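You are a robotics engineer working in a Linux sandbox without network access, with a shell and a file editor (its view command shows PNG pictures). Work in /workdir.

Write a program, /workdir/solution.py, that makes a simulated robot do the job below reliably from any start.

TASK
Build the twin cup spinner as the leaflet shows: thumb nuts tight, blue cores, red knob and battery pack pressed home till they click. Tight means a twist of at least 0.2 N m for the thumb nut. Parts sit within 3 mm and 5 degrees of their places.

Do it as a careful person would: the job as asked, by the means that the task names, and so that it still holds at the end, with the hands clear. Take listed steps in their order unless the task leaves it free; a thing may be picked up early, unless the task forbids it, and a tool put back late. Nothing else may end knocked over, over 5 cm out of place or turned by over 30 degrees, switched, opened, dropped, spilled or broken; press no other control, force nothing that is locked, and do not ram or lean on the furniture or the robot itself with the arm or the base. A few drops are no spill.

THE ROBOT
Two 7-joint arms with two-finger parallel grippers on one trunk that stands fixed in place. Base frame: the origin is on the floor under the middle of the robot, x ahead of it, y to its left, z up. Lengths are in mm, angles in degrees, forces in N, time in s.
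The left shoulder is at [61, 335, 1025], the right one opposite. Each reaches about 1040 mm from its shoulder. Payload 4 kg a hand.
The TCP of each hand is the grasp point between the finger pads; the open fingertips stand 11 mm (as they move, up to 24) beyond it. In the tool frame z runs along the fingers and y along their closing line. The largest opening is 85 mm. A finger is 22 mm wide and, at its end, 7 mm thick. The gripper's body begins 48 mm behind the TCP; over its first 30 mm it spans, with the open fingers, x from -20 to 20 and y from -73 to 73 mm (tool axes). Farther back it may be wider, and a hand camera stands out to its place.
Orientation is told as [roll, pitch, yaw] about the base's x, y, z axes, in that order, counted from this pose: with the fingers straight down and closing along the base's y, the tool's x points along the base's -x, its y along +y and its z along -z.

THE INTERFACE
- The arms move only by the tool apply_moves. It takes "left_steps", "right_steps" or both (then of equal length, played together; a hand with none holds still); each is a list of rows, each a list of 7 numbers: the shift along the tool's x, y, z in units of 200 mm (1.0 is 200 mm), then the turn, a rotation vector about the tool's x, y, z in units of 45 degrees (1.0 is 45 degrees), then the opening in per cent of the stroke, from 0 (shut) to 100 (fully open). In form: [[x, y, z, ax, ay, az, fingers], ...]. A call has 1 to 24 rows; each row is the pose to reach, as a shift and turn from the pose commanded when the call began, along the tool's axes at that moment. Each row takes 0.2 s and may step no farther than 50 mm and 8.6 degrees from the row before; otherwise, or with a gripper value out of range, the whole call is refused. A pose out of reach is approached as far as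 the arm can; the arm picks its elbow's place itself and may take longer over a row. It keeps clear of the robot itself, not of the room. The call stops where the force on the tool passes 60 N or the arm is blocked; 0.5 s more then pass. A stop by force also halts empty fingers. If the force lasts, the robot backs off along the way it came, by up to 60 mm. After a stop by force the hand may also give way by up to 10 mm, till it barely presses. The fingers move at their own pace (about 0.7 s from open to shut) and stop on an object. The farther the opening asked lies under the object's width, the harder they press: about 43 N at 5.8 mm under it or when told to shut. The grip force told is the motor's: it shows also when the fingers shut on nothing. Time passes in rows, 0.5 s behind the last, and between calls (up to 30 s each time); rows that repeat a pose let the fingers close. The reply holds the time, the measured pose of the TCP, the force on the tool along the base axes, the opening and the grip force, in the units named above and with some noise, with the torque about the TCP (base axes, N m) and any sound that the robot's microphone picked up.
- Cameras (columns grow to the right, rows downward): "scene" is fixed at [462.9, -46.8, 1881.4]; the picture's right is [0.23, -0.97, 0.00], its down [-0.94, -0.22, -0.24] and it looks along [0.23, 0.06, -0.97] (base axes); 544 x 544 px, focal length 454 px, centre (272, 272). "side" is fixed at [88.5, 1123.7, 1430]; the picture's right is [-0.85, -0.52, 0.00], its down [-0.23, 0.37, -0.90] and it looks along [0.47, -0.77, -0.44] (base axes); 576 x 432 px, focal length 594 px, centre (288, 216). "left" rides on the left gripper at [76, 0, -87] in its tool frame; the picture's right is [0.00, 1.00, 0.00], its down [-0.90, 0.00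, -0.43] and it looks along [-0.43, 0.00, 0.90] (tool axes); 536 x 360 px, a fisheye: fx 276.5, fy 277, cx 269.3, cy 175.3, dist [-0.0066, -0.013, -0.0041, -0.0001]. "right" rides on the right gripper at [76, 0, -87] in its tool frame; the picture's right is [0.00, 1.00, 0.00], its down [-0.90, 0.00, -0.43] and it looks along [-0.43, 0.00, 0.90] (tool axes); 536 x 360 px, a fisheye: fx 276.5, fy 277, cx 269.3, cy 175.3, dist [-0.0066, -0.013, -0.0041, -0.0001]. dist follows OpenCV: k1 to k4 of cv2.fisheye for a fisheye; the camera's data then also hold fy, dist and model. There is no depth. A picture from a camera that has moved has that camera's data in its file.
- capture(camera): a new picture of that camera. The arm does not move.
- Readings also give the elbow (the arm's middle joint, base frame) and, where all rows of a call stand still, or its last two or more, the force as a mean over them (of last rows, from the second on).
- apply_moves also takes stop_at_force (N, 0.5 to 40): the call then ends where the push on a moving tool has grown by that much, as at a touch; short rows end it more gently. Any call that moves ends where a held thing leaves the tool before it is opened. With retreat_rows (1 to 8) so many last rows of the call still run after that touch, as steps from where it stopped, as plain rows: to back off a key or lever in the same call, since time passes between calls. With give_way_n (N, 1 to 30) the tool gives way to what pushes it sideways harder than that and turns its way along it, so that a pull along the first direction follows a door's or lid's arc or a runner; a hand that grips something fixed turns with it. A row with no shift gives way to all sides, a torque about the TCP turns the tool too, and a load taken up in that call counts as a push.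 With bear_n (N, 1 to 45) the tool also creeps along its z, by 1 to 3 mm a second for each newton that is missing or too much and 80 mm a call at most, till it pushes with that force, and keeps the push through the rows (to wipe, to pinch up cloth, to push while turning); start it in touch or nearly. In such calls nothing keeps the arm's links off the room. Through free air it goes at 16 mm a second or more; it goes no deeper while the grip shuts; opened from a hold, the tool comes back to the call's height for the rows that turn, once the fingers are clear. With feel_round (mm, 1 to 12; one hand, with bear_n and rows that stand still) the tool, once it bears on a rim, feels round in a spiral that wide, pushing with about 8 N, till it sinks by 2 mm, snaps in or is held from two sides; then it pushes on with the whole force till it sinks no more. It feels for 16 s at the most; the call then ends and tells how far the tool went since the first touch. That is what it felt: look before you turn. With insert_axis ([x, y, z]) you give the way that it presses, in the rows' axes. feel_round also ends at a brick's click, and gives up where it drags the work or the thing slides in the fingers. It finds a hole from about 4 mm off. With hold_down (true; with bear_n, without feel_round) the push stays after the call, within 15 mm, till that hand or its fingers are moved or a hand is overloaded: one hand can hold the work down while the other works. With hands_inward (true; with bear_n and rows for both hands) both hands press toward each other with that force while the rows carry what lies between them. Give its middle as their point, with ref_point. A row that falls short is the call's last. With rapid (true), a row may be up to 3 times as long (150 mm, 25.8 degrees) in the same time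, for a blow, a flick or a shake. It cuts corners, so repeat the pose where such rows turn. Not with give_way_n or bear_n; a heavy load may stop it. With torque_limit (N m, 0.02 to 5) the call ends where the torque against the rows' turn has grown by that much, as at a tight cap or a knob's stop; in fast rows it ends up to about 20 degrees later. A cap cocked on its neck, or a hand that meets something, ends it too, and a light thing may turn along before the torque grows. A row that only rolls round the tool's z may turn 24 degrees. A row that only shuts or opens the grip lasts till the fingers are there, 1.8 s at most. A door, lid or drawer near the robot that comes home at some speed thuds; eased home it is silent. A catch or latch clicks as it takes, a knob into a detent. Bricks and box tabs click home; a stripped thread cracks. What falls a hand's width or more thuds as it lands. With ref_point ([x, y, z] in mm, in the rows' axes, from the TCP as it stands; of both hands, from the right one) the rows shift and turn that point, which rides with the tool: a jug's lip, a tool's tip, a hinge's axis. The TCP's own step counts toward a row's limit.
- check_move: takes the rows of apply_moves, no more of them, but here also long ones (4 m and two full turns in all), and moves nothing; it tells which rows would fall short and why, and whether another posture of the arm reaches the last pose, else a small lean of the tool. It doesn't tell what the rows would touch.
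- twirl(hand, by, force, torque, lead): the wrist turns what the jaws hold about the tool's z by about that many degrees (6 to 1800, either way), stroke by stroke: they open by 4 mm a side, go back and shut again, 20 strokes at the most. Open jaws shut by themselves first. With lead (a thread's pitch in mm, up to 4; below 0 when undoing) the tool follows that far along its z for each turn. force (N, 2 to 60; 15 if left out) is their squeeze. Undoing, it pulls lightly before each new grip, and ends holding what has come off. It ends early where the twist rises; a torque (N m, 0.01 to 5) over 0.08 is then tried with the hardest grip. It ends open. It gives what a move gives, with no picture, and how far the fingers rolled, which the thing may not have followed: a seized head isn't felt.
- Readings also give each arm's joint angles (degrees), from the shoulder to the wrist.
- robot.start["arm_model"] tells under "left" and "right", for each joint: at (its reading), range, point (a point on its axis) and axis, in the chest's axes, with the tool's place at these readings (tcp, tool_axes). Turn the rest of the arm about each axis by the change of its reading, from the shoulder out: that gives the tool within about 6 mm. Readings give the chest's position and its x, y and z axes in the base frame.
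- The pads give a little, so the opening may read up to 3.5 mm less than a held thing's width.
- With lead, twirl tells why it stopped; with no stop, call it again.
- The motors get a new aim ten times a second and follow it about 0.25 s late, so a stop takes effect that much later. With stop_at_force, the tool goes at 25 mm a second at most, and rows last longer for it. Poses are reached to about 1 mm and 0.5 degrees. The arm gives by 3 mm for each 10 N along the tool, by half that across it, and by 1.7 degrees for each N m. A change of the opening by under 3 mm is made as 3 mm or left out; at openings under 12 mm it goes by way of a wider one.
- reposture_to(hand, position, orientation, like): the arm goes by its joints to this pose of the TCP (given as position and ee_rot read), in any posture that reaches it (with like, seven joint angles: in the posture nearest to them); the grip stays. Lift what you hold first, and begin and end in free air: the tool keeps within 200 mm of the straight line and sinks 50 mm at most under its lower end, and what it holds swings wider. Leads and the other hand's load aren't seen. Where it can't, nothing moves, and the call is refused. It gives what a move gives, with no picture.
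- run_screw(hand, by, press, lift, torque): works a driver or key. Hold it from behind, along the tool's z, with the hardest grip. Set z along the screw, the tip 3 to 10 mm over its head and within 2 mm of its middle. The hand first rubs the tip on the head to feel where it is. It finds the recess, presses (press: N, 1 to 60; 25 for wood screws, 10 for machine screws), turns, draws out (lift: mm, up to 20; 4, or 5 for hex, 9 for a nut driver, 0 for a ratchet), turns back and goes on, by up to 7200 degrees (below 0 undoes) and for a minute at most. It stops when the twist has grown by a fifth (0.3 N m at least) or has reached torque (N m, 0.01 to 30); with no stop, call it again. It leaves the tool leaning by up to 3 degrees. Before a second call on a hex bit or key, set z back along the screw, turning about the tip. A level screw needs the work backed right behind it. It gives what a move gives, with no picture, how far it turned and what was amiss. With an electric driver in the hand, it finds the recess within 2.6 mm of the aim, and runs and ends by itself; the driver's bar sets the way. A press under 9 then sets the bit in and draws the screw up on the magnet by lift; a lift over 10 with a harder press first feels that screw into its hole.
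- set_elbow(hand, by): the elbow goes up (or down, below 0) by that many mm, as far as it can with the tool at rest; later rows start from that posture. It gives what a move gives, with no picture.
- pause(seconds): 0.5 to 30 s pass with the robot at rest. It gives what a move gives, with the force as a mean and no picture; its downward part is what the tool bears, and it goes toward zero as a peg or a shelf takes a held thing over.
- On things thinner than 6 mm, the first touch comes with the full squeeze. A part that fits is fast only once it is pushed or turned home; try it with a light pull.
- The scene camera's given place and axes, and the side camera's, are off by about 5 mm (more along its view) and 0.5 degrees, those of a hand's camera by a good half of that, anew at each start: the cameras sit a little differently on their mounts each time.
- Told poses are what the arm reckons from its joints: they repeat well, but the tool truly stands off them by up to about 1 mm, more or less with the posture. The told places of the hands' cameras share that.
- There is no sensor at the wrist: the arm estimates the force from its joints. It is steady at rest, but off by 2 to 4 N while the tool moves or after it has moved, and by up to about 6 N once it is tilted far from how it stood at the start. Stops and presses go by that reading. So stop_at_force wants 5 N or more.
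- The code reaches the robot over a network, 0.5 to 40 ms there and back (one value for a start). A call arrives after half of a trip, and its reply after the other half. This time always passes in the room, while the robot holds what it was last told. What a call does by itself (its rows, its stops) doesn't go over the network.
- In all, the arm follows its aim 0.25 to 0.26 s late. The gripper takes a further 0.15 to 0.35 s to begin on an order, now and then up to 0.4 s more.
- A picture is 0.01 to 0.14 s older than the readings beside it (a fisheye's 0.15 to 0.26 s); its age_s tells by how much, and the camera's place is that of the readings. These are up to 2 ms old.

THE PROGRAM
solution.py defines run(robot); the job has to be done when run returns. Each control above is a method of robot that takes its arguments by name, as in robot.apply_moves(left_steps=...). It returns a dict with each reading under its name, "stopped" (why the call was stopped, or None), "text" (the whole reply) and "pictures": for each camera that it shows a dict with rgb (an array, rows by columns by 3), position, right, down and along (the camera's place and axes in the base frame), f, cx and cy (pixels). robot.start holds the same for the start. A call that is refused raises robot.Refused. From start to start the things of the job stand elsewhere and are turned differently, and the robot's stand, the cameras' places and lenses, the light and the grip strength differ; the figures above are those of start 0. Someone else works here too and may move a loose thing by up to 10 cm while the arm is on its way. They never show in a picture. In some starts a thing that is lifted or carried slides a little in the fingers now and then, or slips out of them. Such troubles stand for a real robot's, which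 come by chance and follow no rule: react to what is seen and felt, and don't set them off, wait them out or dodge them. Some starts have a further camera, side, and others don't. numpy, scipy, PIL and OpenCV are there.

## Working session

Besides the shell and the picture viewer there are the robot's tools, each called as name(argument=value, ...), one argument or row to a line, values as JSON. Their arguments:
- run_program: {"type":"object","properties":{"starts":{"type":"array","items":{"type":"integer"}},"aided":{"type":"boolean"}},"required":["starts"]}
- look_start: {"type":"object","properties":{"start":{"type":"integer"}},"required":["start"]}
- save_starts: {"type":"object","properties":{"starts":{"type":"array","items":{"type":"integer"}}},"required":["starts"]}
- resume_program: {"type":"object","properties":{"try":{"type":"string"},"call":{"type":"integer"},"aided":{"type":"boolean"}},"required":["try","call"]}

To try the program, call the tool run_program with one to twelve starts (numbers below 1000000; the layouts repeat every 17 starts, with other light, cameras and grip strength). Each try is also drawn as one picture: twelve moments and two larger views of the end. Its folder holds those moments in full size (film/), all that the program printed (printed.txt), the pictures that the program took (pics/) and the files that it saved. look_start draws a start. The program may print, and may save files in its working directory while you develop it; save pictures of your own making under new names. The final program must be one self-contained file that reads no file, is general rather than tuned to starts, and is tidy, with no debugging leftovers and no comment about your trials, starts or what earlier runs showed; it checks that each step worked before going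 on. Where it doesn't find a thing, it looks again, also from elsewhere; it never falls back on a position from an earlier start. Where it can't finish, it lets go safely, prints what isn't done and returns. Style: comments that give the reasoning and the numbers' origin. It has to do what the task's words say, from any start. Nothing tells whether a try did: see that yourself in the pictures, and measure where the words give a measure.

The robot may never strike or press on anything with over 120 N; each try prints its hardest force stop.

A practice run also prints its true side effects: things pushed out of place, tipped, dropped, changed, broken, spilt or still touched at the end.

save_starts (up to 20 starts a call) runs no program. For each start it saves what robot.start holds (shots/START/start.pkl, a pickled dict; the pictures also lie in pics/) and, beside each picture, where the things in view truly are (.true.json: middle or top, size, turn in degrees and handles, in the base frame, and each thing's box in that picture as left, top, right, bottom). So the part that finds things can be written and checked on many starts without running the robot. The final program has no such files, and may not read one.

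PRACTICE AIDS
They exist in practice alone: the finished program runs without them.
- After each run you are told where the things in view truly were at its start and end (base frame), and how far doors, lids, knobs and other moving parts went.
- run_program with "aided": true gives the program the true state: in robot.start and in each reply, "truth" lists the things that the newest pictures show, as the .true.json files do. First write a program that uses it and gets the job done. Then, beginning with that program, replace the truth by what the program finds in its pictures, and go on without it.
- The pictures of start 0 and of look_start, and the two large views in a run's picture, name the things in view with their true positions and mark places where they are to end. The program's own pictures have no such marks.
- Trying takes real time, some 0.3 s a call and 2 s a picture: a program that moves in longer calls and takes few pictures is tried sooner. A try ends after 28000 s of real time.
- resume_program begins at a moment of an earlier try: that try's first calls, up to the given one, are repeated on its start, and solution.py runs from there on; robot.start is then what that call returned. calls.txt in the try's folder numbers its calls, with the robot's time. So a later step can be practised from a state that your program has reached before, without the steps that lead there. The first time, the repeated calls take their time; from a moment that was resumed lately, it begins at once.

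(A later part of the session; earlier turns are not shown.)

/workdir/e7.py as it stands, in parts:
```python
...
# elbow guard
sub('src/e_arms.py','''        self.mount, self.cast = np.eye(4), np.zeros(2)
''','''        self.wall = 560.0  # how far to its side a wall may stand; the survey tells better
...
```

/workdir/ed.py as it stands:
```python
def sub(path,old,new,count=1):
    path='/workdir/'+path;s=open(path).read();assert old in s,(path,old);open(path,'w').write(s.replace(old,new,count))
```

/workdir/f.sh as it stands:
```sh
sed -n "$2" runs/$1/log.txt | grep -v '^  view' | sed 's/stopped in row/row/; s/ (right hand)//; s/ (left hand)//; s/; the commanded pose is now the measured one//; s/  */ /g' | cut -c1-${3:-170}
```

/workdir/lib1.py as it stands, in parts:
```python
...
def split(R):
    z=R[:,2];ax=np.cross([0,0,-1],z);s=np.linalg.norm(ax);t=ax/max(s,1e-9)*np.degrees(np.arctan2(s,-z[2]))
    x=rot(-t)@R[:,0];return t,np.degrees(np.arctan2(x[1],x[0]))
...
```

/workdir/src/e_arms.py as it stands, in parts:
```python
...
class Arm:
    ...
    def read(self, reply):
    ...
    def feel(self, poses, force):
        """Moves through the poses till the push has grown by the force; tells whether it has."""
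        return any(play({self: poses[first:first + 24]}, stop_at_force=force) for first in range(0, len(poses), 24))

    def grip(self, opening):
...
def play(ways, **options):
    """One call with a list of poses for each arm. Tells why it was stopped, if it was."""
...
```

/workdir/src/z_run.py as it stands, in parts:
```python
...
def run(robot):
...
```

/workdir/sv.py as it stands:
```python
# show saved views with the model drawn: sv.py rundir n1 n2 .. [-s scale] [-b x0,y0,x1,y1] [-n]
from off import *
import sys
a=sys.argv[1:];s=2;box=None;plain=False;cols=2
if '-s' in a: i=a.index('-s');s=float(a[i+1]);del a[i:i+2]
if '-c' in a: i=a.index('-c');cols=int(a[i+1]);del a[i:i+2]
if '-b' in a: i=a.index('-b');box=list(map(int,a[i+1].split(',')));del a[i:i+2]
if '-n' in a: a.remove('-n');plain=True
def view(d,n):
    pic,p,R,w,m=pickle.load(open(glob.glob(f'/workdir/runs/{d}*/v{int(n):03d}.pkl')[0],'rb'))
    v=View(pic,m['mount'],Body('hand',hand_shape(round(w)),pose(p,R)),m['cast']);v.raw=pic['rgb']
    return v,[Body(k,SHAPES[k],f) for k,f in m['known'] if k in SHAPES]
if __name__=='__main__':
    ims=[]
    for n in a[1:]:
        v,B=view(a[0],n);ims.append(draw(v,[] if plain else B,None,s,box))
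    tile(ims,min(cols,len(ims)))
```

```bash
cd /workdir && sh f.sh 045_start33 '678,712p' 160 | grep -v '^plan'; echo; grep -n -E '^--- ' runs/045_start33/log.txt | sed -n '12,24p' | cut -c1-60; echo; sh f.sh 045_start35 '398,425p' 160 | grep -v '^plan'; sed -n '425,500p' runs/045_start35/log.txt | grep -E '^measure bar|^---|^sight|^load|^   bar' | cut -c1-150
```

```text
review nut [565.74 454.16 748.19] y63.9 t0.0 moved [-0.55 -1.36 0.28] [-0. -0. 0.] 0.72/81 0.1s
 #410 t751 6 l 566.5 453.1 812.1 | -0.1 0.0 -115.8 F 0.1 1.0 0.3 w 39.9 
review nut [564.99 454.31 748.26] y63.9 t0.0 moved [-0.19 0.73 0.07] [0. 0. 0.] 0.81/89 0.0s
 #412 t753 6 l stop=10 564.3 454.4 777.6 | 0.3 -0.1 -116.4 F 0.4 -0.3 0.3 w 39.9 
 #413 t754 1 l 564.5 454.2 779.0 | 0.4 -0.1 -116.4 F 0.7 -0.1 0.3 w 25.5 
 #414 t756 4 l 564.5 454.8 793.6 | 0.3 -0.1 -116.4 F 0.5 0.4 0.2 w 25.5 
 #415 t757 5 l 564.1 454.6 897.7 | 0.3 -0.1 -116.4 F -1.0 -0.7 -0.7 w 25.5 
 #416 t760 11 l 677.0 39.5 896.6 | 0.0 -0.3 -160.6 F -0.8 0.1 0.1 w 25.5 
 #417 t761 2 l 675.5 39.1 887.3 | -0.3 0.2 -160.6 F -0.1 0.1 0.6 w 25.5 
work [600.59 84.96 756.16] y-90.7 t0.0 moved [ 0.23 0.43 -0.15] [ 0.05 -0.02 0.04] 0.74/838 0.3s
load nut moved (tool axes) [-0.03 -0.03 -0.04] [ 0.01 -0.02 -0. ] 0.74/64 0.1s
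sight nut left 32.23 [-0.1 0.39 0. ] [ 0.35 -0.21 -0. ]
 #419 t762 2 l 675.8 38.7 879.6 | 0.5 0.0 -160.6 F -0.9 -0.2 -0.4 w 25.5 
work [600.07 84.37 756.52] y-90.8 t0.1 moved [ 0.6 -0.52 0.36] [ 0.04 -0.01 -0.05] 0.71/831 0.3s
load nut moved (tool axes) [-0. -0.09 0.01] [ 0.01 -0.04 -0. ] 0.76/65 0.1s
sight nut left 24.09 [ 0.74 -0.03 0. ] [-0.42 0.06 -0. ]
 #421 t764 2 l 675.6 38.0 874.0 | 0.0 -0.2 -160.6 F -0.7 -0.8 -0.4 w 25.5 
 #422 t766 10 l stop=8 674.9 38.6 872.9 | 0.0 0.4 -160.6 F -0.6 1.5 2.3 w 25.5 row 6: FORCE; 
TROUBLE in sight_work the base is not where it was seen
TROUBLE in sight the base is not where it was seen
TROUBLE in fit_part the base is not where it was seen
--- SETBACK the base is not where it was seen @ build fit_part insert slide_home sight sight_work
 #425 t769 4 l stop=12 674.5 38.6 890.4 | -0.3 0.2 -160.6 F -0.8 0.5 -1.6 w 25.5 
 #426 t769 1 l 674.5 39.2 898.1 | -0.3 0.2 -160.6 F -0.6 0.2 -1.3 w 25.5 
 #427 t772 11 l 564.8 454.5 896.3 | 0.7 -0.1 -116.6 F 0.4 0.6 -0.5 w 25.5 
 #428 t778 24 l stop=6 564.6 453.5 780.2 | 0.6 -0.2 -116.1 F -0.6 -0.2 -0.3 w 25.5 
 #429 t779 1 l stop=6 564.3 453.5 779.0 | 0.1 -0.1 -116.6 F -1.2 -0.9 -0.3 w 25.5 row 1: FORCE; 
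 #430 t780 1 l 564.3 453.5 779.0 | 0.1 -0.1 -116.6 F -1.0 -1.1 -0.3 w 34.6 
 #431 t781 2 l 563.9 453.6 783.8 | 0.1 -0.1 -116.6 F -0.5 -0.9 -0.1 w 34.6 
 #432 t782 5 l 564.7 454.0 814.6 | 0.1 0.0 -116.7 F -0.7 0.4 -0.2 w 34.6 
 #433 t784 4 l 564.6 453.8 890.4 | 0.1 0.0 -116.6 F -0.8 0.9 -1.1 w 34.6 

514:--- seat 9 nut
525:--- SETBACK the nut is not where it was seen @ build fit
532:--- stock
584:--- seat 9 nut
624:--- seat 9 nut
673:--- seat 10 nut
703:--- SETBACK the base is not where it was seen @ build fi
716:--- stock
764:--- seat 10 nut
804:--- seat 10 nut
849:--- seat 11 nut
888:--- seat 11 nut
933:--- seat 12 gear

 #230 t356 2 r 576.2 -73.0 882.7 | 0.2 -0.2 -179.7 F -0.8 -1.3 1.2 w 13.9 
work [599. -27.81 756.33] y-89.6 t0.1 moved [-0.16 -0.28 0.21] [ 0.02 -0.05 0.04] 0.79/1082 0.2s
load bar moved (tool axes) [-0.1 -0.02 -0.07] [ 0. -0.02 0.05] 0.84/79 0.1s
sight bar left 39.79 [-0.24 -0.16 0. ] [ 0.26 0.14 -0.16]
 #232 t358 2 r 575.6 -72.1 874.3 | -0.2 -0.1 -179.3 F -0.9 -0.4 -0.4 w 13.9 
work [599.39 -26.69 756.75] y-89.6 t0.1 moved [-1.12 0.39 0.42] [ 0.01 0.03 -0.04] 0.79/1046 0.3s
load bar moved (tool axes) [-0. -0. 0.02] [ 0. -0.03 -0. ] 0.84/79 0.1s
sight bar left 31.02 [-0.06 0.75 -0. ] [ 0.19 -0.23 0.29]
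 #234 t359 2 r 575.7 -71.7 870.7 | 0.3 0.1 -179.8 F -1.1 -2.4 0.6 w 13.9 
 #235 t361 15 r stop=8 576.6 -72.1 857.1 | -0.1 0.4 -179.3 F -1.0 -3.0 1.8 w 13.9 row 9: FORCE; 
work [599.21 -28.27 756.04] y-89.7 t0.1 moved [ 1.58 -0.19 -0.71] [-0.05 -0.03 -0.07] 0.79/1015 0.4s
load bar moved (tool axes) [ 0.87 0.01 -3.46] [0. 5.42 0. ] 0.79/73 0.1s
TROUBLE in measure the bar is not seen in its place
TROUBLE in sight the bar is not seen in its place
TROUBLE in fit_part the bar is not seen in its place
--- SETBACK the bar is not seen in its place @ build fit_part insert slide_home sight measure
 #238 t364 1 r 576.6 -72.1 857.1 | -0.1 0.5 -179.3 F -1.1 -3.0 2.0 w 22.8 
 #239 t365 2 r 577.0 -71.7 862.1 | -0.1 0.5 -179.3 F -0.9 -1.0 -1.5 w 22.8 
 #240 t367 5 r 576.0 -73.1 892.5 | -0.2 0.5 -179.3 F -3.0 -0.6 -1.6 w 22.8 
 #241 t370 12 r 439.8 -399.4 1175.2 | 0.0 -0.1 179.9 F -2.2 -0.7 0.1 w 22.8 
 #242 t371 reposture_to l 440.2 400.0 1175.2 | 0.0 -0.1 180.0 F 0.1 2.6 0.8 w 85.2 
 #243 t372 reposture_to r 440.2 -400.4 1174.8 | 0.0 -0.1 180.0 F -0.6 -1.3 0.2 w 22.8 
--- stock
 #244 t375 9 l 685.2 479.7 934.4 | 0.1 25.0 179.9 F 0.0 3.3 0.4 w 85.2 
measure bar left -0.02 [-0.08  0.36  0.  ] [ 0.11 -0.01  0.15] 0.70/63
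measure bar left 0.10 [0.18 0.3  0.  ] [ 0.   -0.08  0.12] 0.82/150
measure bar left 0.21 [0.17 0.26 0.  ] [ 0.01 -0.1   0.13] 0.82/150
measure bar left 15.95 [-0.51  0.11  0.  ] [ 0.04 -0.06  0.12] 0.35/160
--- seat 7 bar
measure bar left 0.22 [0.32 0.   0.  ] [-0.1   0.02  0.07] 0.79/109
measure bar left 0.24 [0.34 0.07 0.  ] [-0.1   0.02  0.02] 0.79/108
load bar moved (tool axes) [-0.16 -0.04 -0.14] [ 0.01 -0.2  -0.06] 0.79/90 0.1s
measure bar left 0.39 [ 0.19  0.09 -0.  ] [-0.19  0.01 -0.13] 0.78/90
sight bar left 0.39 [ 0.19  0.09 -0.  ] [-0.19  0.01 -0.13]
measure bar left 0.01 [ 0.07 -0.    0.  ] [-0.08  0.   -0.12] 0.77/109
```

```bash
cd /workdir && export OMP_NUM_THREADS=1 && sed -n '690,702p' runs/045_start33/log.txt | grep view; n=$(sed -n '690,702p' runs/045_start33/log.txt | grep view | tail -1 | awk '{print $2}'); python3 sv.py 045_start33 $((n-1)) $n -s 1.5; sed -n '716,764p' runs/045_start33/log.txt | grep -E '^survey|^measure (bar|block|arbor|pan|nut)' | cut -c1-100
```

```text
  view 100 left
  view 101 left
measure pan left -0.02 [ 0.25 -0.6   0.  ] [-0.03  0.36 -0.07] 0.72/77
measure pan left -0.00 [-0.65 -0.34  0.  ] [-0.02  0.08  0.12] 0.74/37
measure block left 0.03 [-0.05 -0.06  0.  ] [-0.08 -0.01  0.03] 0.83/89
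measure block left 0.07 [0.15 0.07 0.  ] [ 0.09 -0.05  0.  ] 0.88/112
measure arbor left -0.05 [-0.17 -0.52 -0.19] [ 0.   -0.28 -0.16] 0.69/154
measure arbor left -0.03 [ 1.34 -0.13 -0.02] [-0.    0.09 -0.07] 0.74/143
measure bar left 0.00 [ 0.07  0.09 -0.  ] [0.14 0.02 0.07] 0.80/110
measure bar left 0.02 [-0.17  0.1   0.  ] [-0.05 -0.06  0.  ] 0.78/148
measure nut left -0.05 [0.29 0.12 0.  ] [ 0.    0.05 -0.  ] 0.82/88
measure nut left 0.02 [0.23 0.28 0.  ] [-0.08  0.12 -0.  ] 0.83/87
survey 0s base [600.55  84.82 756.3 ] y-90.8 t0.0 
```

View /workdir/v/a.png

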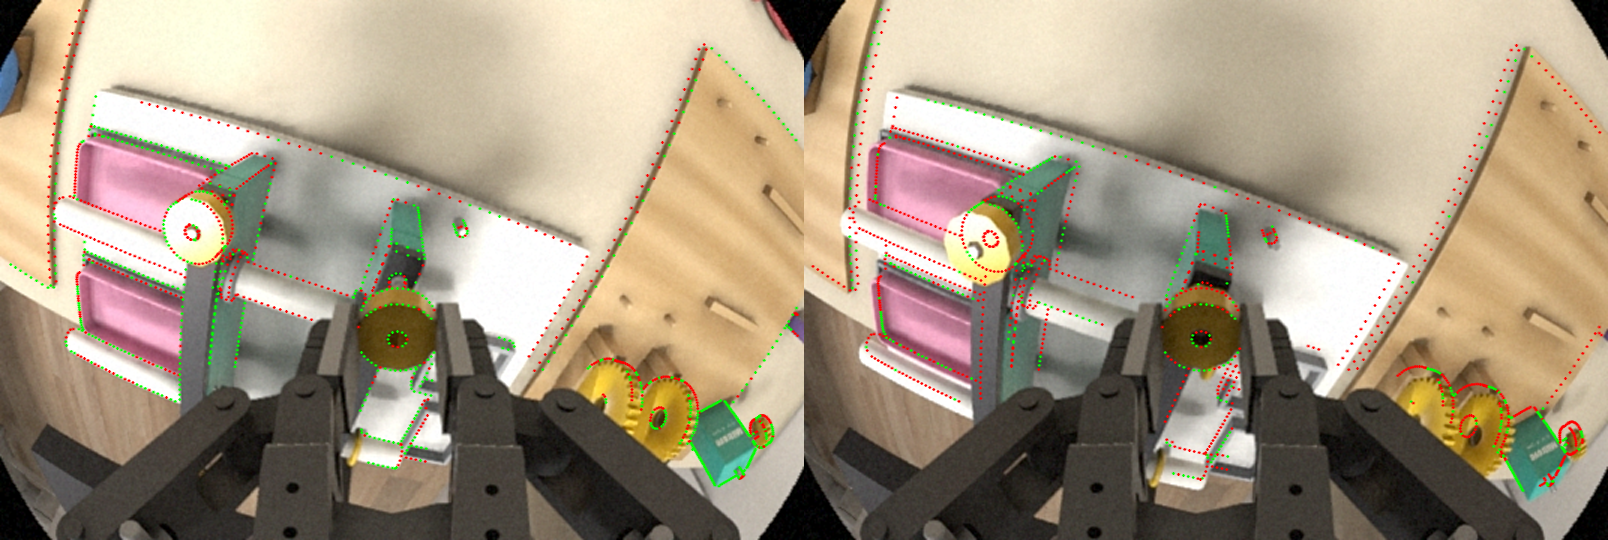

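```bash
cd /workdir && cat > /tmp/e.py <<'E'
from ed import sub
sub('src/e_arms.py','''        return any(play({self: poses[first:first + 24]}, stop_at_force=force) for first in range(0, len(poses), 24))
''','''        touched = any(play({self: poses[first:first + 24]}, stop_at_force=force) for first in range(0, len(poses), 24))
        if touched:
            # The hand may have given way just now, and a picture is up to 0.26 s older than the readings.
            self.read(self.robot.pause(seconds=0.5))
        return touched
''')
E
PYTHONPATH=.:$PYTHONPATH python3 /tmp/e.py && awk 'length>120{print FILENAME": "FNR}' src/*.py; ls runs/045_start33/film | tail -5; ls runs/045_start33/pics | tail -4; cat > endpics.py <<'E'
# endpics.py run... : the last survey's two best views of the finished spinner, per run
import sys,glob,json,numpy as np
from PIL import Image,ImageDraw
rows=[]
for r in sys.argv[1:]:
    fs=sorted(glob.glob(f'runs/{r}/pics/*.png'),key=lambda f:int(f.split('/')[-1].split('_')[0]))
    fs=[f for f in fs if f.endswith(('left.png','right.png'))][-12:]
    ims=[Image.open(fs[i]).convert('RGB') for i in (1,3,9)]
    row=Image.new('RGB',(536*3,360))
    for i,im in enumerate(ims): row.paste(im,(536*i,0))
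    ImageDraw.Draw(row).text((5,5),r,fill=(255,255,0));rows.append(row)
out=Image.new('RGB',(536*3,360*len(rows)))
for i,r in enumerate(rows): out.paste(r,(0,360*i))
out.save('v/a.png')
E
python3 endpics.py 045_start33 045_start34 045_start35
```

```text
07_790s.png
08_927s.png
09_1087s.png
10_1344s.png
11_1503s.png
873_right.json
873_right.png
875_right.json
875_right.png
```

View /workdir/v/a.png

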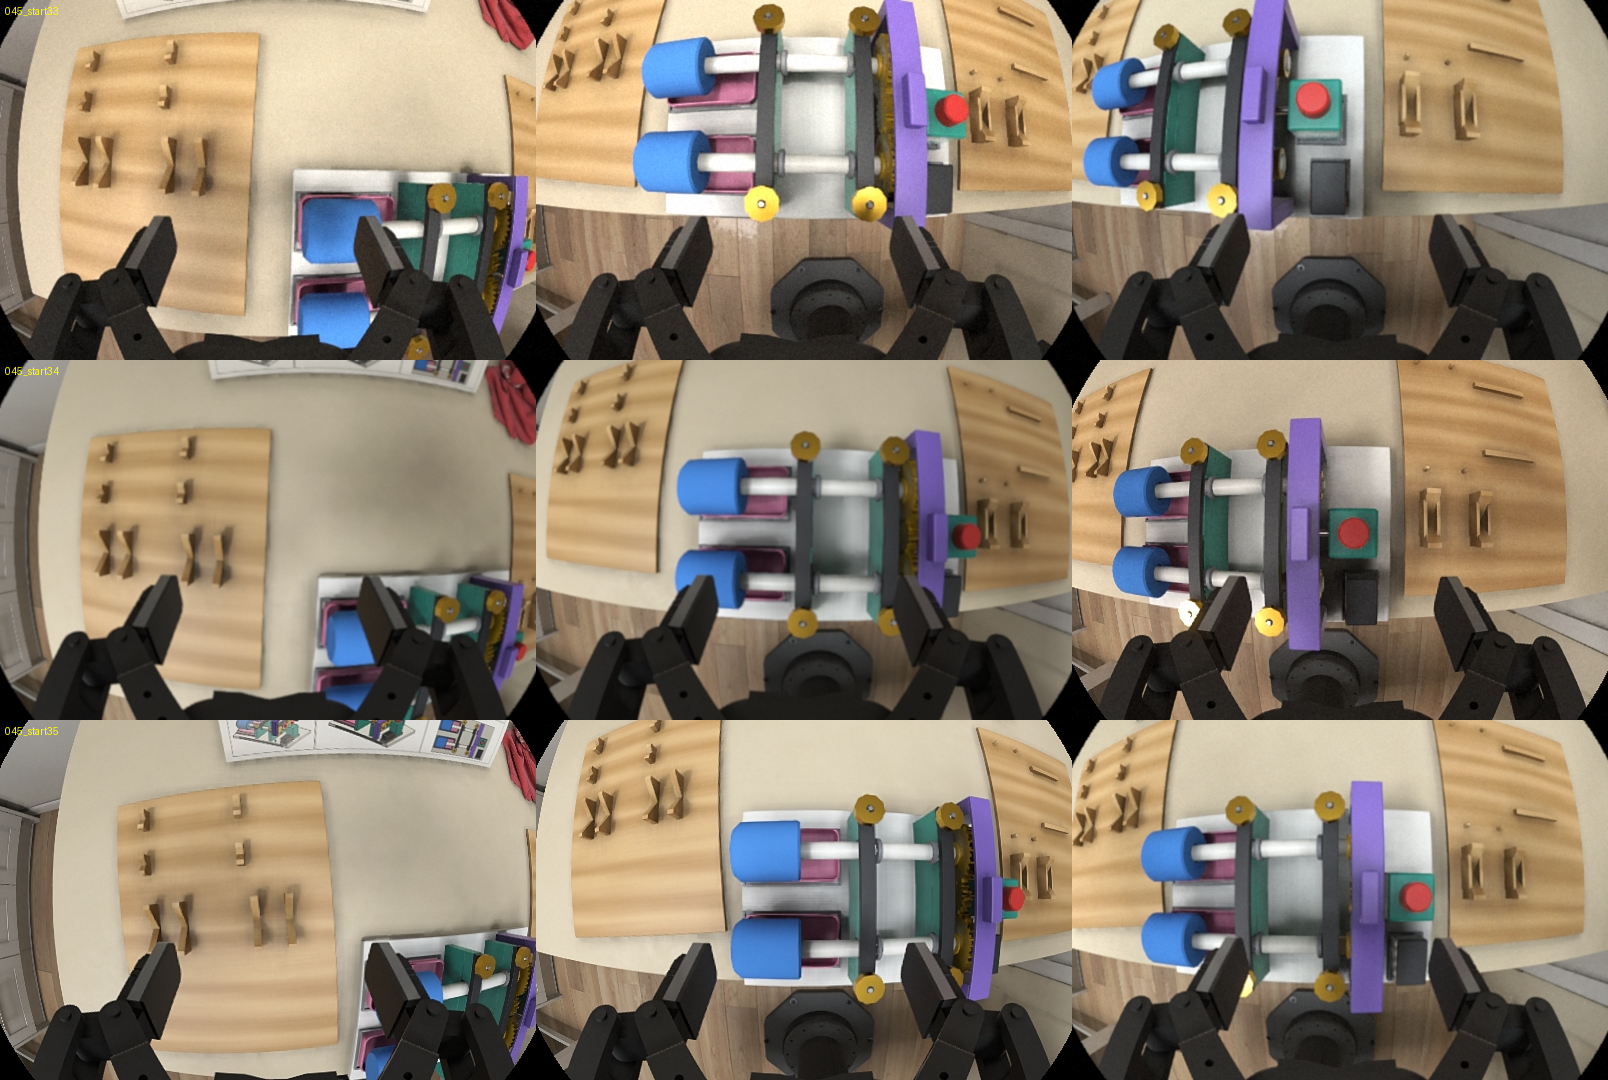

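```bash
cd /workdir && sed -n '40,240p' src/a_geometry.py; cat src/c_vision.py
```

```text
    out[:3, 3] = place
    return out


def carry(frame, points):
    return np.asarray(points, float) @ frame[:3, :3].T + frame[:3, 3]


def shifted(frame, by):
    return pose(frame[:3, 3] + by, frame[:3, :3])


def unit(vectors):
    vectors = np.asarray(vectors, float)
    return vectors / np.maximum(np.linalg.norm(vectors, axis=-1, keepdims=True), 1e-9)


def length(vector):
    return float(np.linalg.norm(vector))


def bearing(vector):
    return float(np.degrees(np.arctan2(vector[1], vector[0])))


def angle_between(a, b):
    return float(np.degrees(np.arccos(np.clip(unit(a) @ unit(b), -1, 1))))


def wrapped(angle):
    return (angle + 180.0) % 360.0 - 180.0


def spread(low, high, step):
    return np.linspace(low, high, int(np.ceil((high - low) / step - 1e-6)) + 1)


class Shape:
    """A rigid thing in its own axes: boxes and rods that fill it, and the edges that a picture shows.

    An edge sample is a point, its tangent, a radius and an outward direction. With a radius the
    sample lies on the axis of a round surface, whose outline depends on the viewpoint.
    """

    def __init__(self, step=3.0):
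        self.step = step
        self.boxes, self.rods = [], []
        self.edges = np.zeros((0, 10))
        self.tint = None  # a mix of a picture's channels; if set, only the border of that colour is fitted

    def _add(self, points, tangents, radius=0.0, outward=(0, 0, 0)):
        rows = np.zeros((len(points), 10))
        rows[:, :3], rows[:, 3:6], rows[:, 6], rows[:, 7:] = points, tangents, radius, outward
        self.edges = np.vstack([self.edges, rows])

    def line(self, start, end, radius=0.0, outward=(0, 0, 0)):
        start, end = np.array(start, float), np.array(end, float)
        count = max(1, int(length(end - start) / self.step + 0.37))
        share = (np.arange(count)[:, None] + 0.5) / count
        self._add(start + (end - start) * share, unit(end - start), radius, outward)

    def ring(self, axis, centre, radius):
        count = max(12, int(2 * np.pi * radius / self.step))
        angle = np.arange(count)[:, None] * 2 * np.pi / count
        a, b = np.eye(3)[(axis + 1) % 3], np.eye(3)[(axis + 2) % 3]
        self._add(np.add(centre, radius * (np.cos(angle) * a + np.sin(angle) * b)),
                  np.cos(angle) * b - np.sin(angle) * a)

    def prism(self, corners, depth):
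        """The edges of a flat outline drawn out along the vector depth."""
        corners = np.array(corners, float)
        for a, b in zip(corners, np.roll(corners, 1, axis=0)):
            self.line(a, b)
            self.line(a + depth, b + depth)
            self.line(a, a + depth)

    def box(self, low, high, edges=True, rounding=0.0):
        low, high = np.minimum(low, high), np.maximum(low, high)
        centre, half = (low + high) / 2, (high - low) / 2
        self.boxes.append((centre, half, rounding))
        for axis, a, b in itertools.product(range(3), (-1, 1), (-1, 1)) if edges else ():
            corner = np.roll([0, a, b], axis)
            middle = centre + corner * (half - rounding)
            along = np.eye(3)[axis] * (half[axis] - rounding)
            self.line(middle - along, middle + along, rounding, unit(corner))

    def rod(self, axis, start, span, radius, edges=True, rims=(0, 1)):
        start = np.array(start, float)
        along = np.eye(3)[axis] * span
        self.rods.append((axis, start + along / 2, radius, abs(span) / 2))
        if edges:
            self.line(start, start + along, radius)
            for end in rims:
                self.ring(axis, start + along * end, radius)

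    def fence(self, centre, inner, wall, height, edges=True):
        """Four walls that stand on centre round an opening with the half sides inner."""
        centre = np.array(centre, float)
        outer = np.add(inner, wall)
        for side in (-1, 1):
            self.box(centre + [side * inner[0], -outer[1], 0], centre + [side * outer[0], outer[1], height], False)
            self.box(centre + [-outer[0], side * inner[1], 0], centre + [outer[0], side * outer[1], height], False)
        for a, b in (inner, outer) if edges else ():
            self.prism(centre + [[a, b, 0], [-a, b, 0], [-a, -b, 0], [a, -b, 0]], Z * height)

    def corners(self):
        """The outermost points of all the solids."""
        signs = np.array(list(itertools.product((-1, 1), repeat=3)))
        out = [c + h * signs for c, h, _ in self.boxes]
        angle = np.arange(16) * np.pi / 8
        for axis, c, r, h in self.rods:
            rim = [np.stack([np.full(16, end), r * np.cos(angle), r * np.sin(angle)], 1) for end in (-h, h)]
            out.append(c + np.roll(np.vstack(rim), axis, axis=1))
        return np.vstack(out)

    def skin(self):
        """Points all over the surface, closer together on small solids."""
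        points = []
        for c, h, _ in self.boxes:
            step = np.clip(np.sort(h)[1] / 2, 4, 14)
            grid = np.stack(np.meshgrid(*[spread(-e, e, step) for e in h]), -1).reshape(-1, 3)
            points.append(c + grid[(np.abs(grid) > h - 1e-6).any(axis=1)])
        for axis, c, r, h in self.rods:
            step = np.clip(r / 2, 4, 14)
            along, angle = np.meshgrid(spread(-h, h, step), spread(0, 2 * np.pi, min(step / r, 0.8)))
            grid = np.stack([along, r * np.cos(angle), r * np.sin(angle)], -1).reshape(-1, 3)
            points.append(c + np.roll(np.vstack([grid, [[h, 0, 0], [-h, 0, 0]]]), axis, axis=1))
        return np.vstack(points)

    def distance(self, points):
        """Signed distance of each point from the shape."""
        best = np.full(len(points), np.inf)
        beyond = [np.abs(points - c) - h for c, h, _ in self.boxes]
        for axis, c, r, h in self.rods:
            q = np.roll(points - c, -axis, axis=1)
            beyond.append(np.stack([np.abs(q[:, 0]) - h, np.hypot(q[:, 1], q[:, 2]) - r], 1))
        for q in beyond:
            outside = np.maximum(q, 0)
            best = np.minimum(best, np.sqrt((outside * outside).sum(1)) + np.minimum(q.max(1), 0))
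        return best

    def hides(self, eye, points, grow):
        """Which points the shape, grown by that much, covers from the eye (one for all, or one for each)."""
        ray = np.ascontiguousarray((points - eye).T, np.float32)
        ray[np.abs(ray) < 1e-6] = 1e-6
        eye = np.ascontiguousarray(np.atleast_2d(eye).T, np.float32)
        hidden = np.zeros(len(points), bool)
        for c, h, rounding in self.boxes:
            middle = (np.float32(c[:, None]) - eye) / ray
            half = np.float32(np.maximum(h + grow - 0.3 * rounding, 0.1)[:, None]) / np.abs(ray)
            hidden |= np.maximum((middle - half).max(0), 0) < np.minimum((middle + half).min(0), 1)
        for axis, c, r, h in self.rods:
            o, i, j = np.float32(c[:, None]) - eye, (axis + 1) % 3, (axis + 2) % 3
            level, depth = o[axis] / ray[axis], float(h + grow) / np.abs(ray[axis])
            square = ray[i] ** 2 + ray[j] ** 2
            middle = (ray[i] * o[i] + ray[j] * o[j]) / square
            miss = (ray[i] * o[j] - ray[j] * o[i]) ** 2 / square
            half = np.sqrt(np.maximum(float(r + grow) ** 2 - miss, 0) / square)
            hidden |= (np.maximum(np.maximum(level - depth, middle - half), 0)
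                       < np.minimum(np.minimum(level + depth, middle + half), 1))
        return hidden


class Body:
    """A shape at a pose in the robot's base frame."""

    def __init__(self, kind, shape, frame):
        self.kind, self.shape, self.frame = kind, shape, np.array(frame, float)
        self.views = []  # the pictures in which it was found
        self.low, self.high = shape.corners.min(0), shape.corners.max(0)
        self.middle, self.radius = (self.low + self.high) / 2, length(self.high - self.low) / 2

    @property
    def place(self):
        return self.frame[:3, 3]

    @property
    def centre(self):
        return carry(self.frame, self.middle)

    @property
    def corners(self):
        return carry(self.frame, self.shape.corners)

    @property
    def skin(self):
        return carry(self.frame, self.shape.skin)

    def at(self, frame):
        return Body(self.kind, self.shape, frame)

    def gap(self, points, most=30.0):
        """The least distance to the points, told exactly up to most."""
        local = carry(inverse(self.frame), points)
        local = local[((local > self.low - most) & (local < self.high + most)).all(1)]
        return min(most, self.shape.distance(local).min()) if len(local) else most


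# ---------------------------------------------------------------- pictures and edge fitting

# Colour classes by the logarithms of red over green and blue over green, and by brightness. Each camera's cast is
# taken out first, so that the table top reads TABLE_TINT. The limits run midway between the parts' measured hues.
TABLE_TINT = np.array([0.09, -0.16])
COLOURS = {
    "blue": lambda r, b, light: (r < -0.15) & (b > 0.22),
    "teal": lambda r, b, light: (r < -0.22) & (b < 0.12),
    "purple": lambda r, b, light: (b > 0.24) & (r > -0.12) & (b > r + 0.02),
    "pink": lambda r, b, light: (r > 0.16) & (b > 0.3 * r - 0.1) & (b < 0.8 * r) & (b > 0),
    "red": lambda r, b, light: (r > 0.42) & (b < 0.08 * r) & (b > -0.55 * r),
    "orange": lambda r, b, light: (r > 0.42) & (b < -0.7 * r) & (b > -1.9 * r) & (light > 70),
    "gold": lambda r, b, light: ((r > -0.07) & (b < -0.22 - 1.65 * r) & (light > 30)
                                 | (light > 215) & (b < -4 * r - 0.1)),
    "black": lambda r, b, light: (light < 88) & (np.abs(r) < 0.17) & (np.abs(b) < 0.17),
    "white": lambda r, b, light: (light > 105) & (np.abs(r) < 0.12) & (np.abs(b - r * 0.3) < 0.105) | (light > 246),
    "grey": lambda r, b, light: (np.abs(r) < 0.12) & (np.abs(b - r * 0.3) < 0.105),
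    "wood": lambda r, b, light: (r > 0.17) & (r < 0.45) & (b < -0.22) & (b > -0.22 - 1.65 * r),
    "table": lambda r, b, light: (light > 70) & (np.abs(r - 0.08) < 0.08) & (np.abs(b + 0.17) < 0.07),
}


# A hand camera's nominal pose in the tool's axes, from the robot's description. Views are reckoned from the tool's
# reading: the place told with a picture is off it by up to 1 mm in the base frame, which no mount could account for.
CAMERA = pose([76.3, 0, -86.7], turn(-25.5 * Y) @ turn(90 * Z))


class View:
    """One picture of a hand's camera, the camera's pose and lens, and the hand, which blocks part of it."""

    def __init__(self, picture, mount, hand, cast):
        self.told = hand.frame @ CAMERA
        self.frame = self.told @ mount
        self.hand, self.cast = hand, cast
        self.focal = np.array([picture["f"], picture["fy"]])
        self.middle = np.array([picture["cx"], picture["cy"]]) - 0.5
        self.bend = picture["dist"]
        self.rgb = cv2.GaussianBlur(np.asarray(picture["rgb"], np.float32), (0, 0), 0.5)
        self.size = np.array(self.rgb.shape[1::-1])
        red, green, blue = np.moveaxis(self.rgb, 2, 0)
        # Shadows change brightness and hardly hue, so hue counts for more in an edge's strength.
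        self.channels = np.stack([(red + green + blue) / 3, red - green, (red + green) / 2 - blue], -1)

    @property
    def place(self):
        return self.frame[:3, 3]

    def hues(self):
        smooth = cv2.GaussianBlur(self.rgb, (0, 0), 0.7) + 6
        return np.log(smooth[..., ::2] / smooth[..., 1:2])

    def coloured(self, *names):
        red, blue = np.moveaxis(self.hues() - self.cast, 2, 0)
        return np.any([COLOURS[name](red, blue, self.channels[..., 0]) for name in names], axis=0)

    def table_hues(self):
        """The hues at an even grid over the table. Its top lies midway between the white plate and the wood."""
        grid = np.stack(np.meshgrid(spread(520, 940, 8), spread(-540, 540, 8), [TABLE_TOP]), -1).reshape(-1, 3)
        pixels = self.project(grid)
        column, row = np.rint(pixels[self.inside(pixels) & (unit(grid - self.place)[:, 2] < -0.5)]).astype(int).T
        hues = self.hues()[row, column][self.channels[row, column, 0] > 90]
        return hues[np.abs(hues - np.median(hues, axis=0)).max(1) < 0.3] if len(hues) else hues

    def _bent(self, angle):
        return 1 + sum(k * angle ** (2 * n + 2) for n, k in enumerate(self.bend))

    def project(self, points):
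        local = (np.asarray(points, float) - self.place) @ self.frame[:3, :3]
        radius = np.maximum(np.hypot(local[..., 0], local[..., 1]), 1e-9)
        angle = np.minimum(np.arctan2(radius, local[..., 2]), 1.5)
        return self.middle + self.focal * local[..., :2] * (angle * self._bent(angle) / radius)[..., None]

    def rays(self, pixels):
        flat = (np.asarray(pixels, float) - self.middle) / self.focal
        angle = radius = np.maximum(np.linalg.norm(flat, axis=-1, keepdims=True), 1e-9)
        for _ in range(6):
            angle = radius / self._bent(angle)
        flat = flat * np.tan(np.minimum(angle, 1.5)) / radius
        return unit(np.concatenate([flat, np.ones_like(flat[..., :1])], -1)) @ self.frame[:3, :3].T

    def on_level(self, pixels, height):
        rays = self.rays(pixels)
        return self.place + rays * (height - self.place[2]) / np.minimum(rays[..., 2:], -0.05)

    def inside(self, pixels, border=5):
        # The fisheye's picture ends in a black ring, about 1.03 focal lengths from its middle.
        return (((pixels > border) & (pixels < self.size - border)).all(-1)
                & (np.linalg.norm((pixels - self.middle) / self.focal, axis=-1) < 1.0))

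    def read(self, image, pixels):
        pixels = np.asarray(pixels, np.float32)
        return cv2.remap(image, pixels[..., 0], pixels[..., 1], cv2.INTER_LINEAR, borderMode=cv2.BORDER_REPLICATE)

    def slope(self, points, normals):
        """Pixels along each normal for each mm that its point moves."""
        here = self.project(points)
        return np.stack([((self.project(points + 0.05 * e) - here) * normals).sum(1) / 0.05 for e in (X, Y, Z)], 1)

    def covered(self, points, bodies, grow=0.3):
        hidden = np.zeros(len(points), bool)
        rays = unit(points - self.place)
        for body in bodies:
            toward = body.centre - self.place
            near = np.linalg.norm(np.cross(rays, toward), axis=1) < body.radius + 2
            if near.any():
                back = inverse(body.frame)
                hidden[near] |= body.shape.hides(carry(back, self.place), carry(back, points[near]), grow)
        return hidden


class Outline:
    """The edge samples of a body that a view shows, with the strength of the picture's edges across each."""

    PITCH = 0.5

    def __init__(self, view, body, others, reach):
        self.view, self.body = view, body
        eye = carry(inverse(body.frame), view.place)
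        edges = body.shape.edges
        sharp, curved = edges[edges[:, 6] == 0], edges[edges[:, 6] > 0]
        points, tangents = [sharp[:, :3]], [sharp[:, 3:6]]
        toward = eye - curved[:, :3]
        toward -= curved[:, 3:6] * (toward * curved[:, 3:6]).sum(1, keepdims=True)
        lean = np.minimum(curved[:, 6:7] / np.maximum(np.linalg.norm(toward, axis=1, keepdims=True), 1e-6), 1)
        for side in (-1, 1):
            out = side * unit(np.cross(curved[:, 3:6], toward)) * np.sqrt(1 - lean ** 2) + unit(toward) * lean
            keep = (lean[:, 0] < 0.5) & (~curved[:, 7:].any(1) | ((out * curved[:, 7:]).sum(1) > 0.69))
            points.append((curved[:, :3] + out * curved[:, 6:7])[keep])
            tangents.append(curved[keep, 3:6])
        points, tangents = np.vstack(points), np.vstack(tangents)
        keep = ~body.shape.hides(eye, points, -0.25)
        world = carry(body.frame, points)
        pixels = view.project(world)
        along = view.project(carry(body.frame, points + tangents * 0.2)) - pixels
        keep &= view.inside(pixels) & (np.abs((unit(points - eye) * tangents).sum(1)) < 0.97)
        blockers = [b for b in others if b is not body]
        keep[keep] = ~view.covered(world[keep] + unit(view.place - world[keep]) * 2.5, blockers)
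        if body.kind != "fingers":
            keep[keep] = ~view.covered(world[keep], [view.hand], 1.0)
        keep[keep] = ~self._crowded(body.shape, eye, points[keep], tangents[keep], view.focal[0])
        self.points, self.pixels, along = points[keep], pixels[keep], unit(along[keep])
        self.normals = along[:, ::-1] * [1, -1]
        self.offsets = np.arange(-reach - 1, reach + 1.01, self.PITCH)
        self.strength = np.zeros((len(self.points), len(self.offsets)))
        if len(self.points):
            steps = np.arange(-reach - 1.5, reach + 1.51, self.PITCH)[None, :, None] * self.normals[:, None]
            profile = sum(view.read(view.channels, self.pixels[:, None] + steps + k * along[:, None])
                          for k in (-1, 0, 1)) / 3
            light = 25 + profile[..., 0].mean(1, keepdims=True)
            if body.shape.tint is not None:
                profile = profile @ body.shape.tint[:, None]
            self.strength = np.linalg.norm(profile[:, 2:] - profile[:, :-2], axis=2) / light

    @staticmethod
    def _crowded(shape, eye, points, tangents, focal):
        """Creases within 4 pixels of the body's border: the border's stronger edge would be taken for them."""
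        rays = unit(points - eye)
        across = unit(np.cross(tangents, rays)) * np.linalg.norm(points - eye, axis=1, keepdims=True) / focal
        tests = np.vstack([points + 25 * rays + k * across for k in (-0.5, 0.5, -4, 4)])
        within = shape.hides(eye, tests, 0.0).reshape(4, -1)
        return within[:2].all(0) & (~within[2:].all(0) | (shape.tint is not None))

    def world(self):
        return carry(self.body.frame, self.points)

    def rate(self, frame):
        """Pixels across each edge for a shift (mm) and turn (degrees) of the body in that frame's axes."""
        world = self.world()
        slope = self.view.slope(world, self.normals)
        spin = np.cross(world - frame[:3, 3], slope) * np.pi / 180
        return np.hstack([slope @ frame[:3, :3], spin @ frame[:3, :3]])

    def match(self, reach):
        """Picks each sample's nearest strong edge: its offset in pixels and a weight from 0 to 1."""
        s = self.strength
        peak = np.zeros_like(s, bool)
        peak[:, 1:-1] = (s[:, 1:-1] >= s[:, :-2]) & (s[:, 1:-1] > s[:, 2:])
        worth = peak * s / (s + 0.15) * np.exp(-0.5 * (self.offsets / (0.8 * reach)) ** 2)
        rows, best = np.arange(len(s)), np.clip(worth.argmax(1), 1, s.shape[1] - 2)
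        before, top, after = s[rows, best - 1], s[rows, best], s[rows, best + 1]
        fine = np.clip(0.5 * (before - after) / np.minimum(before - 2 * top + after, -1e-9), -1, 1)
        return self.offsets[best] + fine * self.PITCH, peak[rows, best] * top ** 2 / (top ** 2 + 0.04 ** 2)

    def hits(self):
        """For each sample, from 0 to 1, how well it lies on an edge of the picture."""
        offset, weight = self.match(1.5)
        return weight * np.exp(-0.5 * offset ** 2)


def twisted(frame, about, twist):
    """The frame after a shift and turn that are given in the axes of the frame about."""
    return about @ pose(twist[:3], turn(twist[3:])) @ inverse(about) @ frame


class Freedom:
    """Lets bodies or views move together: each in the axes of a frame, by about sigma (3 x mm, 3 x degrees)."""

    def __init__(self, sigma, things, frames):
        self.sigma = np.maximum(np.array(sigma, float), 1e-4)
        self.members = list(zip(things, [np.array(frame) for frame in frames]))
        self.total = np.zeros(6)
        self.doubt = self.sigma

    def apply(self, twist):
        self.total = self.total + twist
        for thing, frame in self.members:
            thing.frame = twisted(thing.frame, frame, twist)

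    def rate(self, outline):
        out = np.zeros((len(outline.points), 6))
        for thing, frame in self.members:
            if thing is outline.body or thing is outline.view:
                out += outline.rate(frame) * (1 if thing is outline.body else -1)
        return out


def search(pairs, freedom, spans, others):
    """Tries a grid of twists, spans wide to each side, and applies the one that meets most edges."""
    outlines = [o for o in (Outline(view, body, others, 22) for view, body in pairs) if len(o.points)]
    if not outlines:
        return
    rate = np.vstack([freedom.rate(o) for o in outlines])
    strength = np.vstack([o.strength for o in outlines])
    strength = cv2.GaussianBlur(np.float32(strength / (strength + 0.12)), (7, 1), 1.2)
    strength[:, [0, -1]] = np.median(strength)
    # The grid's steps move the outline by about 1.3 pixels each.
    speed = np.sqrt((rate ** 2).mean(0))
    steps = [np.linspace(-s, s, 2 * min(int(s * v / 0.9) + (s > 0), 14) + 1) for s, v in zip(spans, speed)]
    grid = np.stack(np.meshgrid(*steps), -1).reshape(-1, 6)
    stride = 1 + len(grid) * len(rate) // 2000000
    rate, strength = rate[::stride], strength[::stride]
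    cell = np.clip(np.rint(grid @ rate.T / Outline.PITCH).astype(int) + strength.shape[1] // 2, 0,
                   strength.shape[1] - 1)
    score = strength[np.arange(len(rate)), cell].mean(1)
    score -= 0.004 * ((grid / np.maximum(spans, 1e-6)) ** 2).sum(1)
    freedom.apply(grid[score.argmax()])


def fit(pairs, freedoms, others, reaches=(3, 2, 1.5)):
    """Moves the freedoms till the bodies' edges lie on those of the pictures (robust Gauss-Newton)."""
    prior = np.concatenate([f.sigma for f in freedoms]) ** -2.0
    for reach in reaches:
        outlines = [o for o in (Outline(view, body, others, reach) for view, body in pairs) if len(o.points)]
        if not outlines:
            return
        rate = np.vstack([np.hstack([f.rate(o) for f in freedoms]) for o in outlines])
        offset, weight = np.hstack([o.match(reach) for o in outlines])
        total, step = np.concatenate([f.total for f in freedoms]), np.zeros(len(prior))
        for scale in (0.6, 0.45, 0.3, 0.3, 0.3):
            # Neighbouring samples err together, so each counts as if it were good to a pixel only.
            share = weight / (1 + ((offset - rate @ step) / (scale * reach)) ** 2) ** 2
            normal = rate.T @ (rate * share[:, None]) + np.diag(prior)
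            step = np.linalg.solve(normal, rate.T @ (share * offset) - prior * total)
        doubts = np.sqrt(np.diag(np.linalg.inv(normal)))
        for n, freedom in enumerate(freedoms):
            freedom.apply(step[6 * n:6 * n + 6])
            freedom.doubt = doubts[6 * n:6 * n + 6]
```

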